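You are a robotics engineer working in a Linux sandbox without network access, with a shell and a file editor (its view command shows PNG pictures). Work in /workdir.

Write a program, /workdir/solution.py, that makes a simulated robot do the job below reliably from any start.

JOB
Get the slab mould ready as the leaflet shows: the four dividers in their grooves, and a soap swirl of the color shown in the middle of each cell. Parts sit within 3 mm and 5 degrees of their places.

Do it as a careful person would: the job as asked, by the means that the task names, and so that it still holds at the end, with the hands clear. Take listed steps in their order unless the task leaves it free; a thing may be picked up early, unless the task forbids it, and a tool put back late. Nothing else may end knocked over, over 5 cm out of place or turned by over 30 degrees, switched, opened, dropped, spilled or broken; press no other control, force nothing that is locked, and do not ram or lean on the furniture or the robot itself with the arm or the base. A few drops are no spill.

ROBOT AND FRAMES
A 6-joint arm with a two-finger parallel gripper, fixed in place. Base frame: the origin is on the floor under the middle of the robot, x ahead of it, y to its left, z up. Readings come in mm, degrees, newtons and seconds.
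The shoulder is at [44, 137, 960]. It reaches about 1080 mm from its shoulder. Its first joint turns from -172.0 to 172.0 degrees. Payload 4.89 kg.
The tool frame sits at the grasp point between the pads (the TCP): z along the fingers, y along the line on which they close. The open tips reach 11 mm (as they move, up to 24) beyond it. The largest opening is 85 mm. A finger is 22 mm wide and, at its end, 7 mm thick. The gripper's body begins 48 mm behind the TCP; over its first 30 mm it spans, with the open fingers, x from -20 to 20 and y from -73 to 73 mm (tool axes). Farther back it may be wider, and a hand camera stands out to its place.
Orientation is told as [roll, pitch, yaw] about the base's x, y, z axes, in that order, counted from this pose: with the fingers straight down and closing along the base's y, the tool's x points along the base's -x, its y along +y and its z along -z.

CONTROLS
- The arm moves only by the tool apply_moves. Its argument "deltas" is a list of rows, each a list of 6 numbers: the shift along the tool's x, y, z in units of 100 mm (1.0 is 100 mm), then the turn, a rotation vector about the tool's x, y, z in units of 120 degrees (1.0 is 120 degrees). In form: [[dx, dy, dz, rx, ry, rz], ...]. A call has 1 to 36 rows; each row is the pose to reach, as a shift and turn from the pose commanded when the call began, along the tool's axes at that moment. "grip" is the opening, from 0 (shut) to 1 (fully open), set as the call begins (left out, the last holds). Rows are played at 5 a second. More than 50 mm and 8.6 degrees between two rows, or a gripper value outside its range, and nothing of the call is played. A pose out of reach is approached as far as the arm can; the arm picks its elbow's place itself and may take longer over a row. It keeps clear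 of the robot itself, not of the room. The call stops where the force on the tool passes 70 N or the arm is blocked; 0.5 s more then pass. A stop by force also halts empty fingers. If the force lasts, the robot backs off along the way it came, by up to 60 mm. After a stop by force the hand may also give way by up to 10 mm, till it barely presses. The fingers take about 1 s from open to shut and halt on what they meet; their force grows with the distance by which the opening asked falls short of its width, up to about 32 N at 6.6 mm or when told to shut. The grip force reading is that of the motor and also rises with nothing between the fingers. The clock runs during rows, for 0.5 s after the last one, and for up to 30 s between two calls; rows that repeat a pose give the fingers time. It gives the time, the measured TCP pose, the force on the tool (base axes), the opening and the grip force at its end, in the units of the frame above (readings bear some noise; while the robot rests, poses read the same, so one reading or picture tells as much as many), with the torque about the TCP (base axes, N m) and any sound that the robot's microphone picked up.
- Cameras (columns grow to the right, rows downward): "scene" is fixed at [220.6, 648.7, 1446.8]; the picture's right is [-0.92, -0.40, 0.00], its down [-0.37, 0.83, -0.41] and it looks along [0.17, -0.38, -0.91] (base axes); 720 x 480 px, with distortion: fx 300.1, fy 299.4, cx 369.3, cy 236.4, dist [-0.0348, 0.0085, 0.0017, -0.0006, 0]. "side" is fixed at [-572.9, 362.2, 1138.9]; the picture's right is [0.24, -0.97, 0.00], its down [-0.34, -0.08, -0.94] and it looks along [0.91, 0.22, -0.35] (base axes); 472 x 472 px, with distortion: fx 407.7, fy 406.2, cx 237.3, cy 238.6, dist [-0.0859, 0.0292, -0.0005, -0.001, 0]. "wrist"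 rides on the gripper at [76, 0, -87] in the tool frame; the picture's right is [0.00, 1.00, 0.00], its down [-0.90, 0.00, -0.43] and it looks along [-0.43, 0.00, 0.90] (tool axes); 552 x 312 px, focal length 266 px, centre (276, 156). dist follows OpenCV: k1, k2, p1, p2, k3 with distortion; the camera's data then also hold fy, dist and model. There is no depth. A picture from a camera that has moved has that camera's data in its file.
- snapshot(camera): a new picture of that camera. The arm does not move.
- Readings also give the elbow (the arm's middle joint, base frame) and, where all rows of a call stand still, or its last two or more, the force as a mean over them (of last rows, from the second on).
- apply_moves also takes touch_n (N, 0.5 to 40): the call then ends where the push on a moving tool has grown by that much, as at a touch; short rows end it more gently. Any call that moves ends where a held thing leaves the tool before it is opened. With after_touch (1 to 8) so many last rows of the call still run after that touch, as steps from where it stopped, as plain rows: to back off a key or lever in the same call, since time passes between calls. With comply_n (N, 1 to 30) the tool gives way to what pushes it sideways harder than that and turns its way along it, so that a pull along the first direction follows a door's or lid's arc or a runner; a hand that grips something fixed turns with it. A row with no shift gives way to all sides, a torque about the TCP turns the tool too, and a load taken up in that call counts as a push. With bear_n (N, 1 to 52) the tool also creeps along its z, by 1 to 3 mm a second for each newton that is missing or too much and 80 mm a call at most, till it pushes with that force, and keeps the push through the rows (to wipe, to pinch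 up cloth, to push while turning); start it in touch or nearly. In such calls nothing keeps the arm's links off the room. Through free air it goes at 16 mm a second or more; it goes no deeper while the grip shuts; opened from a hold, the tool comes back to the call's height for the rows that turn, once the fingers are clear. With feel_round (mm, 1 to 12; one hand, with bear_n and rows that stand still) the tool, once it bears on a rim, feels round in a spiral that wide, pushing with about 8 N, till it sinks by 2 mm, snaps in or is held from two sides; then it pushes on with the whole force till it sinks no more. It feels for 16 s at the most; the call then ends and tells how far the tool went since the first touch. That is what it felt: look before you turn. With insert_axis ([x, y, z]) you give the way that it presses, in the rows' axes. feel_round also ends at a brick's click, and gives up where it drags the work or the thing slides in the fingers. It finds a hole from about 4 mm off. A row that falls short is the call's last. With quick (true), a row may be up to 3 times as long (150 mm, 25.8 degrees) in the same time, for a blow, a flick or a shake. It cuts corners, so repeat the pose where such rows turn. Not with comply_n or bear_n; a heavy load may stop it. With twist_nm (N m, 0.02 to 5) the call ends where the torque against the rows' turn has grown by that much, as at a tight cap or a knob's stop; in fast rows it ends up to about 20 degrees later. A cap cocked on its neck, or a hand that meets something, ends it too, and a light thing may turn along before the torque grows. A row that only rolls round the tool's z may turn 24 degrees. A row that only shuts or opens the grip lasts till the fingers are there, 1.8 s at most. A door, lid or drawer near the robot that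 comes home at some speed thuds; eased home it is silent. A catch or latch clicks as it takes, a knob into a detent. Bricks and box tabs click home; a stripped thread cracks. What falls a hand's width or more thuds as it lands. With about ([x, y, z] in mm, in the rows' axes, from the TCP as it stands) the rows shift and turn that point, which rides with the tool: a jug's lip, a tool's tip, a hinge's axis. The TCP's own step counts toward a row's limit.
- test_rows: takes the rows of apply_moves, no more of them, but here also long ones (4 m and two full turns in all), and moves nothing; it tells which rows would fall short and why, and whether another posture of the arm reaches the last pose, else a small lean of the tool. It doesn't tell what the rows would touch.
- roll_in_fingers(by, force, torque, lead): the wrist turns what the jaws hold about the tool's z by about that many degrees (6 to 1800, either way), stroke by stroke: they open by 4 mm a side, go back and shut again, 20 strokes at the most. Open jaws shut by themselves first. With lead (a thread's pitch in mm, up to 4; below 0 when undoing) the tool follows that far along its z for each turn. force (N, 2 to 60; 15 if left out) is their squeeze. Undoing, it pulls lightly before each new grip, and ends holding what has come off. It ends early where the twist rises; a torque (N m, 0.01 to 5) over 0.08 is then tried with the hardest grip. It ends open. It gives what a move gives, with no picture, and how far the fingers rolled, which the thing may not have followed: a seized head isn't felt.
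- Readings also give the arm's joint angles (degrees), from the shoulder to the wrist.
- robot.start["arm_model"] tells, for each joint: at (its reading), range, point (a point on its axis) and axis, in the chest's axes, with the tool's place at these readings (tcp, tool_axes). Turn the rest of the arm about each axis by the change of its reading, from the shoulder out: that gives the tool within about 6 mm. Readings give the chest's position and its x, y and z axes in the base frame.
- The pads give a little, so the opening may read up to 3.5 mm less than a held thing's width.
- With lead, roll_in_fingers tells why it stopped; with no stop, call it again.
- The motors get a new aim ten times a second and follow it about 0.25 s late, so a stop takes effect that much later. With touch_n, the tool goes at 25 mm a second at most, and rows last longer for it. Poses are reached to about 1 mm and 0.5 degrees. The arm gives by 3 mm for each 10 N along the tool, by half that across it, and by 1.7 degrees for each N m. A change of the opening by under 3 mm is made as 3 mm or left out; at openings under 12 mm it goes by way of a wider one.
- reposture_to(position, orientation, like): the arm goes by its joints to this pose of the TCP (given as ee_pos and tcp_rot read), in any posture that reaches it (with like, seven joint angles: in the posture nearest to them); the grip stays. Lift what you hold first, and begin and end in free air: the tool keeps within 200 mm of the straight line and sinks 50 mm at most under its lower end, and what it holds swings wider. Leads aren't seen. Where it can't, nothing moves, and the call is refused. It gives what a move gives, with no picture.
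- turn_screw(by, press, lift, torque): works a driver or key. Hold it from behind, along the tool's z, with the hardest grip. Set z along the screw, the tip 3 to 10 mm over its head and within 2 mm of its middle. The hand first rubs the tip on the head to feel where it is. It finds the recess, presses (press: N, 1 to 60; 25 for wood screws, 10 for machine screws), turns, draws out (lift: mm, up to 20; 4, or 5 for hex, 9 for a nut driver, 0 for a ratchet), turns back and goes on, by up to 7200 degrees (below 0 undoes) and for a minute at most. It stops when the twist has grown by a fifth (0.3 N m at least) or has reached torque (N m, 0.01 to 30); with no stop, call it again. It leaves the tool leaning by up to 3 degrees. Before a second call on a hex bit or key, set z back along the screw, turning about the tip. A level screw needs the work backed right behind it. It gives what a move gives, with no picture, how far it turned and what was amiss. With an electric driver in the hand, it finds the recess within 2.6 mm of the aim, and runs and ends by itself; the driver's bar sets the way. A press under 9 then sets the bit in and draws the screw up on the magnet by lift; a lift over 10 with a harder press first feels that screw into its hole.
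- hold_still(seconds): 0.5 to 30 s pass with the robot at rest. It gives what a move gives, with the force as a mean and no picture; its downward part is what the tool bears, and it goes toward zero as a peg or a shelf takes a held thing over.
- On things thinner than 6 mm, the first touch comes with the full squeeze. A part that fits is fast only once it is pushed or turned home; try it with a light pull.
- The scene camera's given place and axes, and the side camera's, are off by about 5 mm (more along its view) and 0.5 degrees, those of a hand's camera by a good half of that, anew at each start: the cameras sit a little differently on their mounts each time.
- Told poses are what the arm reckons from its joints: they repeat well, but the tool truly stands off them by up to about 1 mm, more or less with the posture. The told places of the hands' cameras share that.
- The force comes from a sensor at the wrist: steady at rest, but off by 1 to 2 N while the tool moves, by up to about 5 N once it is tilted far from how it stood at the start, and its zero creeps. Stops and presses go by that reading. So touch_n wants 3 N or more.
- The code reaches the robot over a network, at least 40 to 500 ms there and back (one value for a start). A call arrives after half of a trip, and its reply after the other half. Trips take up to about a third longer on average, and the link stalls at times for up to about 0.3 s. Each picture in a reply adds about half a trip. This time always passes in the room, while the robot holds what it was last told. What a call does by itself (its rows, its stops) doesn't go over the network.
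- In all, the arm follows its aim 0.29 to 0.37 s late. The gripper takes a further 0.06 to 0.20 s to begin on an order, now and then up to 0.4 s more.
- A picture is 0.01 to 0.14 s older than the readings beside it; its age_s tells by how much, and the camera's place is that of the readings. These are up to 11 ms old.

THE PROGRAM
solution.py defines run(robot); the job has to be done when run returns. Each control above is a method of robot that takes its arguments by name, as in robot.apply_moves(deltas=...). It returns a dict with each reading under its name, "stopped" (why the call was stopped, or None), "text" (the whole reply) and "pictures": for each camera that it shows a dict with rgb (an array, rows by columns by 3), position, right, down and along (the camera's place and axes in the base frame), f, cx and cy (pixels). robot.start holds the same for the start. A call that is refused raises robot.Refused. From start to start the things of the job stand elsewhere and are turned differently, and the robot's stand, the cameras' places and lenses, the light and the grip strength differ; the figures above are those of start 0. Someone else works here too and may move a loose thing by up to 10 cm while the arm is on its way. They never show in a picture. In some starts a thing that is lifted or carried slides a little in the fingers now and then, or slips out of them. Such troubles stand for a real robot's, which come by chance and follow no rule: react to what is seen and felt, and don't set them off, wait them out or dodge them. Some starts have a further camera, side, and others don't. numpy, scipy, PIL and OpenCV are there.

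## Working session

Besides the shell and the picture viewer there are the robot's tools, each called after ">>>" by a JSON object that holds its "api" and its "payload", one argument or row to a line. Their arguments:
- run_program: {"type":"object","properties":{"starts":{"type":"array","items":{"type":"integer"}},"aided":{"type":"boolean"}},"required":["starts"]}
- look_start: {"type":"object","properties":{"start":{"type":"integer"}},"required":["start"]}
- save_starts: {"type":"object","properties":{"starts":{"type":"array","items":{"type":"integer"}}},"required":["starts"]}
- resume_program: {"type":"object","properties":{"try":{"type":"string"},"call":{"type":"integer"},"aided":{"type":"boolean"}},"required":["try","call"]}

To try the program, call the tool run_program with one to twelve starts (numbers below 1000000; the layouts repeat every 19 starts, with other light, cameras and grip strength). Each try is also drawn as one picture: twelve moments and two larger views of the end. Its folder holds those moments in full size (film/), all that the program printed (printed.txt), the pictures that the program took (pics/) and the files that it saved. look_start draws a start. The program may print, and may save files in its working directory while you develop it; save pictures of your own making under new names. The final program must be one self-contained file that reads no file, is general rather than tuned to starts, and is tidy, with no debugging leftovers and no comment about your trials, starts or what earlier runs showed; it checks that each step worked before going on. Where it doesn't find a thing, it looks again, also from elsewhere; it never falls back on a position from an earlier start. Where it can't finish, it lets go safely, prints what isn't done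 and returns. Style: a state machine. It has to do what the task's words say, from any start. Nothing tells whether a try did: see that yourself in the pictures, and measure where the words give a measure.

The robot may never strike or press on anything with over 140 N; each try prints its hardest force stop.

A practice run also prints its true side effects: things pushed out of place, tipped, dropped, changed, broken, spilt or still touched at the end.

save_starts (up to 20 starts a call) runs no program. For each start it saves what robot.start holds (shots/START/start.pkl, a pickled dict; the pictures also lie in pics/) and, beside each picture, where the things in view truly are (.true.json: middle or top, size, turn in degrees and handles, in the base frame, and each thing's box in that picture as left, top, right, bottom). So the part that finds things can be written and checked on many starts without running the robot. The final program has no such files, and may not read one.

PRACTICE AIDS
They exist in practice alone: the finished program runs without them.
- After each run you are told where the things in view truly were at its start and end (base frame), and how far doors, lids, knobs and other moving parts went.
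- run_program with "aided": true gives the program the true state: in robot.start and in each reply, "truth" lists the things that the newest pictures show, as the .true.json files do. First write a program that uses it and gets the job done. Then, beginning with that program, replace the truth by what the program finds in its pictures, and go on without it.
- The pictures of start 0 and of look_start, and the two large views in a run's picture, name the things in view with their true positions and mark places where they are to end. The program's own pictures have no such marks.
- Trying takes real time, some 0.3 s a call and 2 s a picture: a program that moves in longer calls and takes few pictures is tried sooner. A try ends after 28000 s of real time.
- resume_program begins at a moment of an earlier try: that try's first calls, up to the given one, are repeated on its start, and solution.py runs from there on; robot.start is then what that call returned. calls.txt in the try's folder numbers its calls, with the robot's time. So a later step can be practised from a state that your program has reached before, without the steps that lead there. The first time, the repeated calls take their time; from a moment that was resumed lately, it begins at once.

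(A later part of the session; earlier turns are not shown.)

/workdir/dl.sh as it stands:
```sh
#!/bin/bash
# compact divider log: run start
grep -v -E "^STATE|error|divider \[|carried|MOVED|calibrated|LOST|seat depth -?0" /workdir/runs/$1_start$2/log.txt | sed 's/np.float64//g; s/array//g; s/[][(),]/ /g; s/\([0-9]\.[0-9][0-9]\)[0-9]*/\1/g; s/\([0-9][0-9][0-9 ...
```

>>> {"api": "run_program", "payload": {
  "starts": [1,2,5,13,17],
  "aided": true
}}

```text
start 1: the program ran to its end; ended at 2883 s after 1086 calls; force stops 0; side effects: none; picture: runs/027_start1/film.png
truly, at the start (base frame, mm): slab mould middle [360.0, 686.0, 758.0], turned -163.0 degrees; long divider middle [78.0, 643.0, 766.0], turned 84.0 degrees; short divider middle [-22.0, 654.0, 766.0], turned 84.0 degrees; long divider middle [127.0, 637.0, 766.0], turned 84.0 degrees; short divider middle [28.0, 648.0, 766.0], turned 84.0 degrees; red soap swirl middle [594.0, 593.0, 757.0], turned -109.0 degrees; yellow soap swirl middle [613.0, 657.0, 757.0], turned -62.0 degrees; green soap swirl middle [598.0, 724.0, 757.0], turned 54.0 degrees; yellow soap swirl middle [682.0, 633.0, 757.0], turned 32.0 degrees; green soap swirl middle [710.0, 710.0, 757.0], turned 79.0 degrees; red soap swirl middle [655.0, 563.0, 757.0], turned 126.0 degrees; green soap swirl middle [769.0, 688.0, 757.0], turned 173.0 degrees; red soap swirl middle [719.0, 542.0, 757.0], turned -140.0 degrees; yellow soap swirl middle [748.0, 615.0, 757.0], turned -93.0 degrees
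truly, at the end (base frame, mm): slab mould middle [360.0, 686.0, 758.0], turned -163.0 degrees; long divider middle [369.0, 657.0, 771.0], turned -163.0 degrees; short divider middle [559.0, 718.0, 745.0], turned 82.0 degrees; long divider middle [351.0, 714.0, 771.0], turned -163.0 degrees; short divider middle [396.0, 696.0, 771.0], turned 107.0 degrees; red soap swirl middle [594.0, 593.0, 757.0], turned -109.0 degrees; yellow soap swirl middle [613.0, 657.0, 757.0], turned -62.0 degrees; green soap swirl middle [598.0, 724.0, 757.0], turned 54.0 degrees; yellow soap swirl middle [682.0, 633.0, 757.0], turned 32.0 degrees; green soap swirl middle [710.0, 710.0, 757.0], turned 79.0 degrees; red soap swirl middle [655.0, 563.0, 757.0], turned 126.0 degrees; green soap swirl middle [769.0, 688.0, 757.0], turned 173.0 degrees; red soap swirl middle [719.0, 542.0, 757.0], turned -140.0 degrees; yellow soap swirl middle [748.0, 615.0, 757.0], turned -93.0 degrees; divider board middle [55.0, 645.0, 749.0], turned -7.0 degrees; swirl board middle [682.0, 637.0, 743.0], turned -19.0 degrees
Not finished, as fetching a divider failed 9 times. Still to be put in: 1 dividers, and swirls ['red', 'yellow', 'green', 'yellow', 'green', 'red', 'green', 'red', 'yellow'].

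start 2: the program ran to its end; ended at 806 s after 317 calls; force stops 1, the hardest at 70 N; side effects: none; picture: runs/027_start2/film.png
truly, at the start (base frame, mm): slab mould middle [367.0, 693.0, 758.0], turned 0.0 degrees; long divider middle [85.0, 590.0, 766.0], turned 82.0 degrees; short divider middle [-14.0, 604.0, 766.0], turned 82.0 degrees; long divider middle [135.0, 583.0, 766.0], turned 82.0 degrees; short divider middle [36.0, 597.0, 766.0], turned 82.0 degrees; red soap swirl middle [562.0, 581.0, 757.0], turned 78.0 degrees; yellow soap swirl middle [571.0, 635.0, 757.0], turned -42.0 degrees; green soap swirl middle [570.0, 718.0, 757.0], turned 5.0 degrees; yellow soap swirl middle [643.0, 637.0, 757.0], turned 52.0 degrees; green soap swirl middle [642.0, 719.0, 757.0], turned 99.0 degrees; red soap swirl middle [642.0, 562.0, 757.0], turned 146.0 degrees; green soap swirl middle [728.0, 714.0, 757.0], turned -136.0 degrees; red soap swirl middle [710.0, 564.0, 757.0], turned -120.0 degrees; yellow soap swirl middle [733.0, 640.0, 757.0], turned -81.0 degrees; divider board middle [61.0, 593.0, 749.0], turned -8.0 degrees
truly, at the end (base frame, mm): slab mould middle [367.0, 693.0, 758.0], turned 0.0 degrees; long divider middle [367.0, 663.0, 771.0], turned -180.0 degrees; short divider middle [330.0, 692.0, 771.0], turned -90.0 degrees; long divider middle [367.0, 723.0, 771.0], turned 0.0 degrees; short divider middle [404.0, 693.0, 771.0], turned 90.0 degrees; red soap swirl middle [562.0, 581.0, 757.0], turned 78.0 degrees; yellow soap swirl middle [571.0, 635.0, 757.0], turned -42.0 degrees; green soap swirl middle [570.0, 718.0, 757.0], turned 5.0 degrees; yellow soap swirl middle [643.0, 637.0, 757.0], turned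 52.0 degrees; green soap swirl middle [642.0, 719.0, 757.0], turned 99.0 degrees; red soap swirl middle [642.0, 562.0, 757.0], turned 146.0 degrees; green soap swirl middle [728.0, 714.0, 757.0], turned -136.0 degrees; red soap swirl middle [710.0, 564.0, 757.0], turned -120.0 degrees; yellow soap swirl middle [733.0, 640.0, 757.0], turned -81.0 degrees; swirl board middle [641.0, 640.0, 743.0], turned 1.0 degrees; divider board middle [61.0, 593.0, 749.0], turned -8.0 degrees

start 5: the program ran to its end; ended at 1349 s after 444 calls; force stops 0; side effects: none; picture: runs/027_start5/film.png
truly, at the start (base frame, mm): slab mould middle [615.0, 338.0, 758.0], turned -129.0 degrees; long divider middle [416.0, 517.0, 766.0], turned 37.0 degrees; short divider middle [357.0, 597.0, 766.0], turned 37.0 degrees; long divider middle [446.0, 476.0, 766.0], turned 37.0 degrees; short divider middle [387.0, 557.0, 766.0], turned 37.0 degrees; red soap swirl middle [761.0, 118.0, 757.0], turned -170.0 degrees; yellow soap swirl middle [791.0, 165.0, 757.0], turned -79.0 degrees; green soap swirl middle [818.0, 242.0, 757.0], turned 16.0 degrees; yellow soap swirl middle [850.0, 122.0, 757.0], turned 15.0 degrees; green soap swirl middle [899.0, 188.0, 757.0], turned 62.0 degrees; red soap swirl middle [816.0, 69.0, 757.0], turned -130.0 degrees; green soap swirl middle [980.0, 100.0, 755.0], turned 101.0 degrees; red soap swirl middle [918.0, 21.0, 755.0], turned 137.0 degrees; yellow soap swirl middle [909.0, 86.0, 757.0], turned -110.0 degrees; divider board middle [402.0, 537.0, 749.0], turned -53.0 degrees
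truly, at the end (base frame, mm): slab mould middle [671.0, 249.0, 758.0], turned -144.0 degrees; long divider middle [654.0, 273.0, 771.0], turned 36.0 degrees; short divider middle [641.0, 228.0, 771.0], turned 126.0 degrees; long divider middle [689.0, 225.0, 771.0], turned 36.0 degrees; short divider middle [701.0, 271.0, 771.0], turned -54.0 degrees; red soap swirl middle [775.0, 104.0, 757.0], turned -174.0 degrees; yellow soap swirl middle [808.0, 149.0, 757.0], turned -82.0 degrees; green soap swirl middle [838.0, 225.0, 757.0], turned 13.0 degrees; yellow soap swirl middle [864.0, 104.0, 757.0], turned 12.0 degrees; green soap swirl middle [917.0, 167.0, 757.0], turned 59.0 degrees; red soap swirl middle [826.0, 53.0, 757.0], turned -133.0 degrees; green soap swirl middle [995.0, 73.0, 754.0], turned 104.0 degrees; red soap swirl middle [928.0, -2.0, 755.0], turned 139.0 degrees; yellow soap swirl middle [921.0, 65.0, 757.0], turned -113.0 degrees; swirl board middle [865.0, 107.0, 743.0], turned -40.0 degrees; slab mould leaflet middle [957.0, 452.0, 873.0], turned -40.0 degrees

start 13: the program ran to its end; ended at 973 s after 321 calls; force stops 0; side effects: none; picture: runs/027_start13/film.png
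truly, at the start (base frame, mm): slab mould middle [313.0, 543.0, 758.0], turned 78.0 degrees; long divider middle [24.0, 457.0, 766.0], turned 73.0 degrees; short divider middle [-72.0, 485.0, 766.0], turned 73.0 degrees; long divider middle [72.0, 443.0, 766.0], turned 73.0 degrees; short divider middle [-24.0, 471.0, 766.0], turned 73.0 degrees; red soap swirl middle [603.0, 372.0, 757.0], turned -86.0 degrees; yellow soap swirl middle [551.0, 434.0, 756.0], turned -85.0 degrees; green soap swirl middle [591.0, 521.0, 757.0], turned 8.0 degrees; yellow soap swirl middle [668.0, 444.0, 757.0], turned 55.0 degrees; green soap swirl middle [663.0, 525.0, 757.0], turned 102.0 degrees; red soap swirl middle [671.0, 369.0, 757.0], turned 149.0 degrees; green soap swirl middle [726.0, 529.0, 757.0], turned -164.0 degrees; red soap swirl middle [738.0, 375.0, 757.0], turned -117.0 degrees; yellow soap swirl middle [736.0, 454.0, 757.0], turned -70.0 degrees; swirl board middle [666.0, 447.0, 743.0], turned 4.0 degrees
truly, at the end (base frame, mm): slab mould middle [313.0, 543.0, 758.0], turned 78.0 degrees; long divider middle [284.0, 549.0, 771.0], turned 78.0 degrees; short divider middle [306.0, 506.0, 771.0], turned -12.0 degrees; long divider middle [343.0, 536.0, 771.0], turned 78.0 degrees; short divider middle [321.0, 579.0, 771.0], turned -12.0 degrees; red soap swirl middle [603.0, 372.0, 757.0], turned -86.0 degrees; yellow soap swirl middle [551.0, 434.0, 756.0], turned -85.0 degrees; green soap swirl middle [591.0, 521.0, 757.0], turned 8.0 degrees; yellow soap swirl middle [668.0, 444.0, 757.0], turned 55.0 degrees; green soap swirl middle [663.0, 525.0, 757.0], turned 102.0 degrees; red soap swirl middle [671.0, 369.0, 757.0], turned 149.0 degrees;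 green soap swirl middle [726.0, 529.0, 757.0], turned -164.0 degrees; red soap swirl middle [738.0, 375.0, 757.0], turned -117.0 degrees; yellow soap swirl middle [736.0, 454.0, 757.0], turned -70.0 degrees; divider board middle [-3.0, 466.0, 749.0], turned -15.0 degrees; slab mould leaflet middle [440.0, 924.0, 873.0], turned 7.0 degrees

start 17: the program ran to its end; ended at 1136 s after 435 calls; force stops 0; side effects: none; picture: runs/027_start17/film.png
truly, at the start (base frame, mm): slab mould middle [378.0, 590.0, 758.0], turned 21.0 degrees; long divider middle [67.0, 573.0, 766.0], turned 70.0 degrees; short divider middle [-27.0, 607.0, 766.0], turned 70.0 degrees; long divider middle [114.0, 556.0, 766.0], turned 70.0 degrees; short divider middle [20.0, 590.0, 766.0], turned 70.0 degrees; red soap swirl middle [593.0, 484.0, 757.0], turned -94.0 degrees; yellow soap swirl middle [595.0, 551.0, 757.0], turned -47.0 degrees; green soap swirl middle [603.0, 633.0, 757.0], turned 0.0 degrees; yellow soap swirl middle [668.0, 546.0, 757.0], turned 47.0 degrees; green soap swirl middle [675.0, 627.0, 757.0], turned 94.0 degrees; red soap swirl middle [660.0, 472.0, 757.0], turned 141.0 degrees; green soap swirl middle [785.0, 598.0, 756.0], turned 130.0 degrees; red soap swirl middle [727.0, 467.0, 757.0], turned -125.0 degrees; yellow soap swirl middle [737.0, 546.0, 757.0], turned -78.0 degrees; divider board middle [44.0, 581.0, 749.0], turned -20.0 degrees
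truly, at the end (base frame, mm): slab mould middle [378.0, 590.0, 758.0], turned 21.0 degrees; long divider middle [389.0, 562.0, 771.0], turned -159.0 degrees; short divider middle [344.0, 577.0, 771.0], turned 111.0 degrees; long divider middle [368.0, 618.0, 771.0], turned 21.0 degrees; short divider middle [413.0, 603.0, 771.0], turned 111.0 degrees; red soap swirl middle [593.0, 484.0, 757.0], turned -94.0 degrees; yellow soap swirl middle [595.0, 551.0, 757.0], turned -47.0 degrees; green soap swirl middle [603.0, 633.0, 757.0], turned 0.0 degrees; yellow soap swirl middle [668.0, 546.0, 757.0], turned 47.0 degrees; green soap swirl middle [675.0, 627.0, 757.0], turned 94.0 degrees; red soap swirl middle [660.0, 472.0, 757.0], turned 141.0 degrees; green soap swirl middle [785.0, 598.0, 756.0], turned 130.0 degrees; red soap swirl middle [727.0, 467.0, 757.0], turned -125.0 degrees; yellow soap swirl middle [737.0, 546.0, 757.0], turned -78.0 degrees; swirl board middle [666.0, 550.0, 743.0], turned -4.0 degrees; divider board middle [50.0, 579.0, 749.0], turned -20.0 degrees
```

```bash
cd /workdir; for s in 1 2 5 13 17; do echo == $s; grep -E "DROP|RECOV" runs/027_start$s/log.txt | tr '\n' ';'; echo; done
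```

```text
== 1
DROP long 0.94;RECOVERED after 2 seeks;DROP long 0.86;RECOVERED after 2 seeks;RECOVERED after 2 seeks;DROP short 0.21;RECOVERED after 2 seeks;
== 2
DROP long 0.69;RECOVERED after 2 seeks;DROP long 0.71;RECOVERED after 3 seeks;DROP short 0.55;RECOVERED after 1 seeks;DROP short 1.0;RECOVERED after 2 seeks;
== 5
DROP long 0.9;RECOVERED after 1 seeks;DROP long 0.09;RECOVERED after 2 seeks;DROP short 0.29;RECOVERED after 3 seeks;RECOVERED after 4 seeks;
== 13
DROP long 0.99;RECOVERED after 1 seeks;DROP long 0.53;RECOVERED after 1 seeks;DROP short 0.25;RECOVERED after 2 seeks;DROP short 0.56;RECOVERED after 5 seeks;
== 17
DROP long 0.88;RECOVERED after 1 seeks;DROP long 0.35;RECOVERED after 2 seeks;DROP short 0.08;RECOVERED after 11 seeks;DROP short 0.75;RECOVERED after 2 seeks;
```

```bash
cd /workdir; ./dl.sh 027 1 | sed -n '/DROP short/,$p' | cut -c1-100 | head -32; echo == 2; grep -B8 -A3 "travel stopped" runs/027_start2/log.txt | cut -c1-220; echo == 5; grep -n -E "MOVED" runs/027_start5/log.txt | awk '{print $1,$(NF-3),$(NF-2)}' | tr -d '[]' | awk '{k=int($2/8)" "int($3/8); if(k!=p) print; p=k}' | head
```

```text
DROP short 0.21
 plates 11 | 0.58 561 718 745 e=1.5 tilt 95/95 | 0.35 380 693 771 x | 0.33 379 605 774 x
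 plates 12 | 0.59 561 718 745 e=1.9 tilt 95/95 | 0.38 324 775 756 x | 0.35 328 765 769 x
 plates 13 | 0.53 560 718 746 e=1.7 tilt 94/95 | 0.32 399 603 751 x | 0.30 328 762 777 x
 plates 14 | 0.57 561 718 745 e=2.0 tilt 95/95 | 0.37 327 777 755 x | 0.30 342 780 756 x
 plates 15 | 0.31 390 618 772 x | 0.27 169 650 765 x | 0.26 378 613 771 x
 plates 16 | 0.53 561 718 746 e=1.8 tilt 95/95 | 0.35 323 774 758 x | 0.32 550 702 757 x
 pick 222 258 752 789 -0.3 0.8 0. 17.2 23.46 4.0 17.57 11.6
 shove 416 219 741 787 1. 0.3 0. 0
 shoved 0. 0. 15.2 
 plates 17 | 0.47 557 720 749 e=4.4 tilt 96/95 | 0.30 376 694 772 x | 0.29 313 645 834 x
 plates 18 | 0.65 560 718 745 e=1.3 tilt 95/95 | 0.42 594 890 775 x | 0.34 547 953 824 x
 plates 19 | 0.53 561 718 745 e=1.7 tilt 95/95 | 0.33 395 606 756 x | 0.28 329 763 776 x
 plates 20 | 0.61 561 718 745 e=1.7 tilt 95/95 | 0.34 328 764 771 x | 0.34 279 760 758 x
 plates 21 | 0.32 382 604 768 x | 0.26 126 770 766 x | 0.26 378 613 771 x
 plates 22 | 0.55 561 718 745 e=1.7 tilt 95/95 | 0.34 334 777 756 x | 0.27 344 781 755 x
 astride 30.2 647 786 83.5 30.2 649 786 83.5 
 stood -0. 0. 0.5 
 astride 474 719 816 106 475 718 816 106 
RECOVERED after 2 seeks
 plates 23 | 0.29 376 614 773 x | 0.28 368 609 768 x | 0.27 393 601 757 x
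 plates 24 | 0.52 560 718 746 e=1.6 tilt 95/95 | 0.42 396 696 771 e=0.6 tilt 0/0 | 0.36 544 696 765 
 plates 25 | 0.56 560 718 746 e=1.6 tilt 95/95 | 0.46 569 778 745 x | 0.38 398 697 766 e=5.7 tilt 4/
 plates 26 | 0.57 560 719 747 e=1.9 tilt 94/95 | 0.45 551 703 757 x | 0.38 397 696 771 e=0.6 tilt 0/
 plates 27 | 0.36 360 609 770 x | 0.32 406 628 775 x | 0.28 385 599 758 x
 plates 28 | 0.53 561 719 746 e=1.9 tilt 95/95 | 0.36 329 777 754 x | 0.32 396 696 766 e=5.4 tilt 17
 plates 29 | 0.25 420 607 761 x | 0.24 313 798 754 x | 0.22 377 617 772 x
 plates 30 | 0.59 561 717 746 e=1.7 tilt 95/95 | 0.36 395 696 766 e=5.5 tilt 5/0 | 0.36 349 734 791 
 plates 31 | 0.51 560 718 745 e=1.3 tilt 94/95 | 0.33 347 760 769 x | 0.32 396 626 776 x
 plates 32 | 0.49 559 719 747 e=1.7 tilt 95/95 | 0.39 379 600 762 x | 0.37 595 889 776 x
 plates 33 | 0.31 172 663 766 x | 0.29 380 600 766 x | 0.27 393 601 757 x
 plates 34 | 0.35 341 678 770 x | 0.34 319 749 778 x | 0.32 373 603 767 x
== 2
== 5
37: 616. 337.9
38: 611.6 333.6
39: 613. 338.6
53: 670.9 249.1
```

```bash
cd /workdir; ./dl.sh 027 17 | sed -n '/DROP short 0.08/,/RECOV/p' | cut -c1-90 | head -62
```

```text
DROP short 0.08
 plates 5 | 0.70 -6. 600 759 e=1.7 tilt 89/90 | 0.46 -29. 608 770 e=3.9 tilt 163/10 | 0.41
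 plates 6 | 0.71 -6. 600 760 e=0.9 tilt 89/90 | 0.34 -27. 607 760 e=6.1 tilt 22/10 | 0.31 
 scoop 489 -17.8 604 769 -17. -48.1 0. 70.3 7.69
 pick 2 -5.7 600 779 0.2 -0.1 0. 70.4 57.99 39.99 0.03 0.0
 reached 6.9
 shut 43.5
 plates 7 | 0.67 -3. 598 760 e=1.3 tilt 81/90 | 0.38 -9. 600 773 x
 scoop 304 -13.7 602 771 -14.5 -40.6 0. 70.2 4.62
 pick 11 7.1 626 776 0.1 -0. 0. 70.2 57.51 39.51 9.16 0.0
 reached 7.2
 shut 43.5
 plates 8 | 0.66 -2. 598 759 e=1.3 tilt 90/90 | 0.41 -6. 599 773 x
 scoop 545 -14.1 602 768 -17.9 -49.2 0. 69.7 8.63
 pick 8 -12.2 569 778 0.3 -0.1 0. 69.8 57.99 39.99 6.00 0.0
 reached 6.9
 shut 43.5
 plates 9 | 0.70 2. 596 760 e=2.0 tilt 82/90
 scoop 320 -9. 600 771 -15. -41.1 0. 69.8 4.88
 pick 17 22.5 652 776 0.1 -0. 0. 69.8 57.58 39.58 14.74 0.0
 drag 1.8 596 761 12.8 -15.4 0. 0.1
 plates 10 | 0.73 7. 585 756 e=1.3 tilt 117/117
 pick 31 6.7 584 767 0. -0. 0. 69.9 53.66 35.66 28.97 0.0
 reached -39.1
 plates 11 | 0.72 6. 585 756 e=0.9 tilt 117/117
 pick 37 16.8 612 767 0.1 -0. 0. 69.9 53.61 35.61 35.31 0.0
 reached -39.5
 plates 12 | 0.71 6. 585 756 e=0.8 tilt 117/117
 pick 38 -3.8 556 767 0. -0. 0. 70. 53.57 35.57 35.57 0.0
 reached -39.4
 plates 13 | 0.73 6. 585 756 e=0.9 tilt 117/117
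 pick 42 27. 641 767 0. -0. 0. 69.9 53.76 35.76 40.27 0.0
 drag 6.4 584 757 16.4 -11.5 0. 3.8
 plates 14 | 0.68 11. 580 759 e=1.7 tilt 129/129
 pick 28 32.1 572 782 13.8 37.5 0. 70. 23.55 4.0 27.74 0.0
 reached 7.1
 shut 4.1
 straightened 4.1
 laid -0.1 0. 8. 4.1 -45.0
 plates 15 | 0.63 384 583 793 e=0.6 tilt 90/90 | 0.31 338 669 758 x | 0.31 666 848 776 x
 scoop 267 368 586 802 19.6 -48.2 0. 112 0.0
 pick 6 383 583 812 0.1 0. 0. 112 57.99 39.99 0.00 0.0
 reached 6.9
 shut 39.7
 laid 0. 0. 0.2 39.7 0.0
 plates 16 | 0.64 382 580 793 e=1.3 tilt 90/90 | 0.30 357 663 786 x | 0.30 331 646 774 x
 scoop 22 370 588 797 18.9 -48.4 0. 111 0.0
 shut 4.1 -0.5 -1.4 2.7 
 stood 0. -0. -0.5 
 astride 488 633 816 111 488 633 816 111 
RECOVERED after 11 seeks
```

```bash
cd /workdir; cat build.sh; wc -l src/*.py; ls runs | tail -20
```

```text
#!/bin/bash
cd /workdir
if [ "$1" = release ]; then cat src/[a-y]_*.py | grep -v '#DBG' > solution.py; else cat src/[a-z]_*.py > solution.py; fi
python3 -c "import ast;ast.parse(open('solution.py').read())"; wc -l solution.py
    83 src/a_head.py
   159 src/b_view.py
   117 src/c_mould.py
   111 src/d_divider.py
   191 src/d_stray.py
   202 src/e_swirl.py
   107 src/f_arm.py
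   117 src/f_grips.py
   933 src/g_job.py
    29 src/z_dbg.py
  2049 total
020_start22
020_start23
020_start24
021_start20
022_start20
023_start0
023_start3
023_start7
024_start0
024_start11
024_start3
024_start7
025_start3
025_start8
026_start3
027_start1
027_start13
027_start17
027_start2
027_start5
```

```bash
cd /workdir; cat src/a_head.py src/b_view.py src/c_mould.py
```

```text
"""Sets up the slab mould: four dividers into their grooves, a swirl into each cell.

Lengths are in mm and angles in degrees, in the robot's base frame unless said otherwise.
"""
from collections import Counter, namedtuple
from itertools import combinations, product

import cv2
import numpy as np
from scipy.ndimage import gaussian_filter1d, map_coordinates
from scipy.optimize import least_squares
from scipy.spatial.transform import Rotation

# The kit. The mould's own axes are u (along its long side) and v.
TABLE = 740.0
BOARD = TABLE + 6.0
BOARD_HALF = (110.0, 130.0)
RIM = TABLE + 37.0
FLOOR = TABLE + 11.0
WALL_HALF = (114.0, 93.0)       # to the inner face of the wooden walls
WALL, LINER, GROOVE = 9.0, 5.0, 5.0
PITCH = (74.0, 60.0)            # of the cells
LENGTH = {"long": 226.0, "short": 184.0}
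THICK, TALL = 4.0, 40.0
SWIRL_RADIUS, SWIRL_TALL = 15.0, 22.0

# The leaflet's view from above, with u to the right and v up.
PLAN = (("red", "yellow", "green"),
        ("yellow", "green", "red"),
        ("green", "red", "yellow"))

FULL_OPENING = 85.0
UP = np.array([0.0, 0.0, 1.0])


# ---------------------------------------------------------------- geometry

def heading(yaw):
    return np.array([np.cos(np.radians(yaw)), np.sin(np.radians(yaw)), 0.0])


def bearing(vector):
    return float(np.degrees(np.arctan2(vector[1], vector[0])))


def wrap(angle, period=360.0):
    return (angle + period / 2) % period - period / 2


def unit(vector):
    return vector / np.linalg.norm(vector, axis=-1, keepdims=True)


def turn(rotvec):
    return Rotation.from_rotvec(rotvec, degrees=True).as_matrix()


def angle_between(a, b):
    return float(np.degrees(np.arccos(np.clip(unit(a) @ unit(b), -1, 1))))


def swing_between(a, b):
    """The shortest turn from direction a to direction b, as a rotation vector."""
    return unit(np.cross(a, b) + (1e-12, 0.0, 0.0)) * angle_between(a, b)


def at_height(point, z):
    return np.array([point[0], point[1], z], float)


def gap(a, b):
    """Distance between two points as seen from above."""
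    return float(np.hypot(a[0] - b[0], a[1] - b[1]))


def placed(pose, points):
    """Base-frame places of points given in the frame of a pose (x, y, z, yaw)."""
    return np.asarray(points, float) @ turn(UP * pose[3]).T + pose[:3]


def local(pose, points):
    return (np.asarray(points, float) - pose[:3]) @ turn(UP * pose[3])


# ---------------------------------------------------------------- pictures

class View:
    """A picture with its camera model; mount is a correction (shift, turn) of the told pose."""

    def __init__(self, picture, mount=np.zeros(6)):
        self.rgb = np.array(picture["rgb"], np.float32)
        axes = np.stack([picture["right"], picture["down"], picture["along"]], 1)
        self.told = np.array(picture["position"], float), Rotation.from_matrix(axes).as_matrix()
        self.focal = np.array([picture["f"], picture.get("fy", picture["f"])], float)
        self.middle = np.array([picture["cx"], picture["cy"]], float) - 0.5
        self.dist = np.array(picture.get("dist", np.zeros(5)), float)
        self.remount(mount)

    def remount(self, mount):
        origin, axes = self.told
        self.origin, self.axes = origin + axes @ mount[:3], axes @ turn(mount[3:])

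    def project(self, points):
        d = (points - self.origin) @ self.axes
        depth = np.maximum(d[..., 2], 1e-3)
        x, y = np.clip(d[..., 0] / depth, -3, 3), np.clip(d[..., 1] / depth, -3, 3)
        if self.dist.any():
            k1, k2, p1, p2, k3 = self.dist
            r = np.minimum(x * x + y * y, 3.5)
            gain = 1 + r * (k1 + r * (k2 + r * k3))
            x, y = (x * gain + 2 * p1 * x * y + p2 * (r + 2 * x * x),
                    y * gain + p1 * (r + 2 * y * y) + 2 * p2 * x * y)
        return np.stack([x, y], -1) * self.focal + self.middle

    def pixels(self, uv):
        """Colours at picture places; NaN outside the picture and on the hand."""
        return np.stack([map_coordinates(self.rgb[..., k], [uv[..., 1], uv[..., 0]],
                                         order=1, cval=np.nan) for k in range(3)], -1)

    def colours(self, points):
        return self.pixels(self.project(points))

    def plan(self, centre, reach, step):
        """The level plane through centre as a picture, with the place of each of its pixels."""
        ticks = np.arange(-int(reach / step), int(reach / step) + 1) * step
        x, y = np.meshgrid(ticks, ticks)
        places = np.stack([x, y, np.zeros_like(x)], -1) + centre
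        uv = self.project(places).astype(np.float32)
        image = cv2.remap(self.rgb, uv[..., 0], uv[..., 1], cv2.INTER_LINEAR,
                          borderMode=cv2.BORDER_CONSTANT, borderValue=(np.nan,) * 3)
        return image, places


class HandView(View):
    """A picture from the wrist, with the fingers blanked out; tool is the TCP's (place, axes)."""

    CAMERA_PLACE = np.array([76.5, 0.0, -86.9])
    CAMERA_AXES = np.array([[0.0, -0.9028, -0.4301], [1.0, 0.0, 0.0], [0.0, -0.4301, 0.9028]])
    # Outline of a finger and its links in pixels from its tip, outward and down: shut and open.
    OUTLINE = np.array([[(0, 0), (14, 0), (31, 10), (38, 56), (52, 66), (92, 62), (220, 150),
                         (0, 150), (0, 40)],
                        [(0, 0), (21, 0), (51, 12), (76, 41), (99, 72), (150, 79), (245, 150),
                         (40, 150), (-3, 36)]], float)

    def __init__(self, picture, mount, balance, opening, margin):
        super().__init__(picture, mount)
        self.rgb *= balance
        axes = self.told[1] @ self.CAMERA_AXES.T
        self.tool = self.told[0] - axes @ self.CAMERA_PLACE, axes
        share = np.clip(opening / FULL_OPENING, 0, 1)
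        outline = (1 - share) * self.OUTLINE[0] + share * self.OUTLINE[1]
        hand = np.zeros(self.rgb.shape[:2], np.uint8)
        for side in (-1, 1):
            tip = self.project(self.from_tool([11.0, side * opening / 2, tip_depth(opening) - 2]))
            cv2.fillPoly(hand, [np.round(tip + outline * [side, 1]).astype(np.int32)], 1)
        self.rgb[cv2.dilate(hand, disc(margin)) > 0] = np.nan

    def from_tool(self, points):
        return np.asarray(points, float) @ self.tool[1].T + self.tool[0]

    def to_tool(self, points):
        return (np.asarray(points, float) - self.tool[0]) @ self.tool[1]


def tip_depth(opening):
    """How far the fingertips reach beyond the TCP."""
    return 24.0 - 13.0 * (opening / FULL_OPENING) ** 3


def disc(radius):
    return cv2.getStructuringElement(cv2.MORPH_ELLIPSE, (2 * radius + 1,) * 2)


def tints(rgb):
    """Warmth (red over blue) and redness (red over green); neither depends on brightness."""
    r, g, b = np.moveaxis(np.log(np.maximum(rgb, 0) + 4.0), -1, 0)
    return r - b, r - g


def find_outlines(view, centre, reach, half, flanks, step=3.0, count=1):
    """Rectangles whose outline is wood-coloured against flanks, given as (mm outward, weight).

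    Returns (score, pose) pairs, best first."""
    image, _ = view.plan(centre, reach * 1.2, step)
    warmth = tints(image)[0]
    mid = warmth.shape[0] // 2
    best, best_yaw = np.full(warmth.shape, -9.0, np.float32), np.zeros(warmth.shape)

    def turned(values, yaw, border):
        matrix = cv2.getRotationMatrix2D((mid, mid), yaw, 1.0)
        return cv2.warpAffine(values, matrix, values.shape, borderValue=border)

    for yaw in np.arange(0.0, 180.0, 3.0):
        level = turned(warmth, yaw, np.nan)
        sides = []
        for axis in (0, 1):
            span = 2 * int(half[1 - axis] / step) + 1
            for sign in (-1, 1):
                contrast = sum(weight * np.nan_to_num(np.clip(
                    level - np.roll(level, -sign * round(out / step), 1 - axis), -0.35, 0.35))
                    for out, weight in flanks) / 0.35
                along = cv2.blur(contrast, (1, span) if axis == 0 else (span, 1))
                sides.append(np.roll(along, -sign * round(half[axis] / step), 1 - axis))
        score = turned(0.7 * np.mean(sides, 0) + 0.3 * np.min(sides, 0), -yaw, -9.0)
        best_yaw[score > best] = yaw
        best = np.maximum(best, score)
    found = []
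    for _ in range(count):
        row, col = np.unravel_index(best.argmax(), best.shape)
        place = centre + step * np.array([col - mid, row - mid, 0.0])
        found.append((float(best[row, col]), np.r_[place, best_yaw[row, col]]))
        cv2.circle(best, (int(col), int(row)), int(150 / step), -9.0, -1)
    return found


def find_mould(view, centre, reach, count=1):
    """Rough poses of things at the height of centre that look like the mould's rim, best first."""
    half = [h + WALL / 2 for h in WALL_HALF]
    found = find_outlines(view, centre[:3], reach, half, ((-9.0, 0.7), (12.0, 0.3)), count=count)
    return [(score, pose) for score, pose in found if score > 0.3]


def find_boards(view, centre, reach):
    """Rough poses of the board with the dividers and the one with the swirls, by name."""
    half = [h - 6.0 for h in BOARD_HALF]
    boards = {}
    for score, pose in find_outlines(view, at_height(centre, BOARD), reach, half,
                                     ((12.0, 1.0),), count=4):
        if score < 0.3:
            break
        image = view.plan(at_height(pose, BOARD + 12.0), 105.0, 2.0)[0]
        warmth, redness = (t[np.isfinite(t)] for t in tints(image))
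        if warmth.size < 2000:
            continue
        blue = np.percentile(warmth, 75) - np.percentile(warmth, 2)
        green, red = np.abs(np.percentile(redness, [1, 99]) - np.median(redness))
        if red > 0.42 and green > 0.28:
            boards.setdefault("swirls", pose)
        elif blue > 0.64 and green < 0.42:
            boards.setdefault("dividers", pose)
    return boards


# ---------------------------------------------------------------- edges, and the mould

Edges = namedtuple("Edges", "points seen normals")
MOUNT_SPREAD = np.array([10.0, 10.0, 30.0, 1.0, 1.0, 1.0])


def edge_profiles(view, points, tangents, outward, reach):
    """Colour profiles across model edges: the steps (px), profiles, picture places and normals."""
    uv = view.project(points)
    along = unit(view.project(points + tangents) - uv + 1e-9)
    normals = along[:, ::-1] * [-1, 1]
    normals *= np.sign(((view.project(points + outward) - uv) * normals).sum(1))[:, None]
    steps = np.arange(-reach - 3.0, reach + 3.01, 0.25)
    line = uv[:, None] + steps[:, None] * normals[:, None]
    profiles = np.mean([view.pixels(line + k * along[:, None]) for k in (-1, 0, 1)], 0)
    return steps, profiles, uv, normals


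def slope(profiles):
    return 4 * gaussian_filter1d(profiles, 3, axis=1, order=1)


def peaks(steps, strength):
    """Sub-pixel place and height of each row's highest peak; the height is 0 if there is none."""
    inner = np.nan_to_num(strength[:, 11:-11])
    rows, top = np.arange(len(inner)), inner.argmax(1)
    k = top.clip(1, inner.shape[1] - 2)
    a, b, c = inner[rows, k - 1], inner[rows, k], inner[rows, k + 1]
    shift = np.clip(0.5 * (a - c) / np.minimum(a - 2 * b + c, -1e-9), -1, 1)
    clear = (top == k) & np.isfinite(strength[:, 11:-11]).all(1)
    return steps[11 + k] + 0.25 * shift, b * clear


def misfit(view, pose, edges):
    """Distances in pixels from the seen edges to those of a model at pose."""
    return ((edges.seen - view.project(placed(pose, edges.points))) * edges.normals).sum(1)


def beyond_wall(mould, points):
    """How far points are outside the inner faces of the mould's wooden walls, seen from above."""
    return (np.abs(local(mould, points)[..., :2]) - WALL_HALF).max(-1)


def rim_model():
    """Points and outward normals of the seam between liner and wood, and of the walls' outside."""
    points, normals, outer = [], [], []
    for axis in (0, 1):
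        for sign in (-1, 1):
            normal = sign * np.eye(3)[axis]
            for t in np.arange(8.0 - WALL_HALF[1 - axis], WALL_HALF[1 - axis] - 7.0, 4.0):
                if abs(abs(t) - PITCH[1 - axis] / 2) > 6:
                    for out in (0.0, WALL):
                        points.append(normal * (WALL_HALF[axis] + out) + t * np.eye(3)[1 - axis])
                        normals.append(normal)
                        outer.append(out > 0)
    return np.array(points), np.array(normals), np.array(outer)


def rim_edges(view, pose, reach):
    points, normals, outer = rim_model()
    outward = normals @ turn(UP * pose[3]).T
    steps, profiles, uv, across = edge_profiles(
        view, placed(pose, points), np.cross(UP, outward), outward, reach)
    rise = slope(profiles)
    warming = slope(tints(profiles)[0])
    strength = np.where(outer[:, None], (rise[..., 2] - rise[..., 0]) * (warming < -0.02),
                        -rise[..., 2] * (warming > 0.02))
    offset, height = peaks(steps, strength)
    against_table = ((local(pose, view.origin) - points) * normals).sum(1) < -5
    good = (height > np.where(outer, 7.0, 14.0)) & (against_table | ~outer)
    return Edges(points[good], (uv + offset[:, None] * across)[good], across[good])


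def fit_mould(view, pose, reaches=(10, 5, 3, 2), least=0.62):
    """The mould's exact pose near the given one and the edges that show it, or None.

    Of the seam that should be in the picture, at least the given share has to be found."""
    for reach in reaches:
        edges = rim_edges(view, pose, reach)
        if len(edges.points) < 40:
            return None
        pose = least_squares(lambda p: np.r_[misfit(view, p, edges), 0.3 * (p[2] - RIM)],
                             pose, loss="cauchy", f_scale=reach / 6).x
    near = np.abs(misfit(view, pose, edges)) < 0.7
    on_ends = np.abs(edges.points[:, 0]) >= WALL_HALF[0]
    points, _, outer = rim_model()
    due = np.isfinite(view.colours(placed(pose, points[~outer]))).all(1).sum()
    found = (near & (np.abs(edges.points[:, :2]) <= WALL_HALF).all(1)).sum()
    if near.mean() < 0.7 or min((near & on_ends).sum(), (near & ~on_ends).sum()) < 12 or found < least * due:
        return None
    return pose, Edges(*(field[near] for field in edges))


def calibrate(sights):
    """The hand camera's mount error from (view, mould pose, edges) of one resting mould.

    Returns the mount, the mould's pose and the worst view's misfit in pixels."""
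    def misfits(x):
        for view, _, _ in sights:
            view.remount(x[3:])
        pose = np.array([x[0], x[1], RIM, x[2]])
        return [misfit(view, pose, edges) for view, _, edges in sights]

    first = np.r_[sights[0][1][[0, 1, 3]], np.zeros(6)]
    x = least_squares(lambda x: np.concatenate(misfits(x) + [x[3:] / MOUNT_SPREAD]), first,
                      loss="soft_l1", f_scale=0.4).x
    return x[3:], np.array([x[0], x[1], RIM, x[2]]), max(np.median(np.abs(m)) for m in misfits(x))


def colour_balance(view):
    """Channel gains that make the table, the coolest of the greys in a picture, come out neutral."""
    colours = cv2.blur(view.rgb, (5, 5))[::3, ::3].reshape(-1, 3)
    warmth, redness = tints(colours)
    grey = (np.abs(warmth) < 0.4) & (np.abs(redness) < 0.15) & (np.abs(colours[:, 1] - 150) < 80)
    table = colours[grey & (np.abs(warmth - np.percentile(warmth[grey], 15)) < 0.02)].mean(0)
    return table.mean() / table
```

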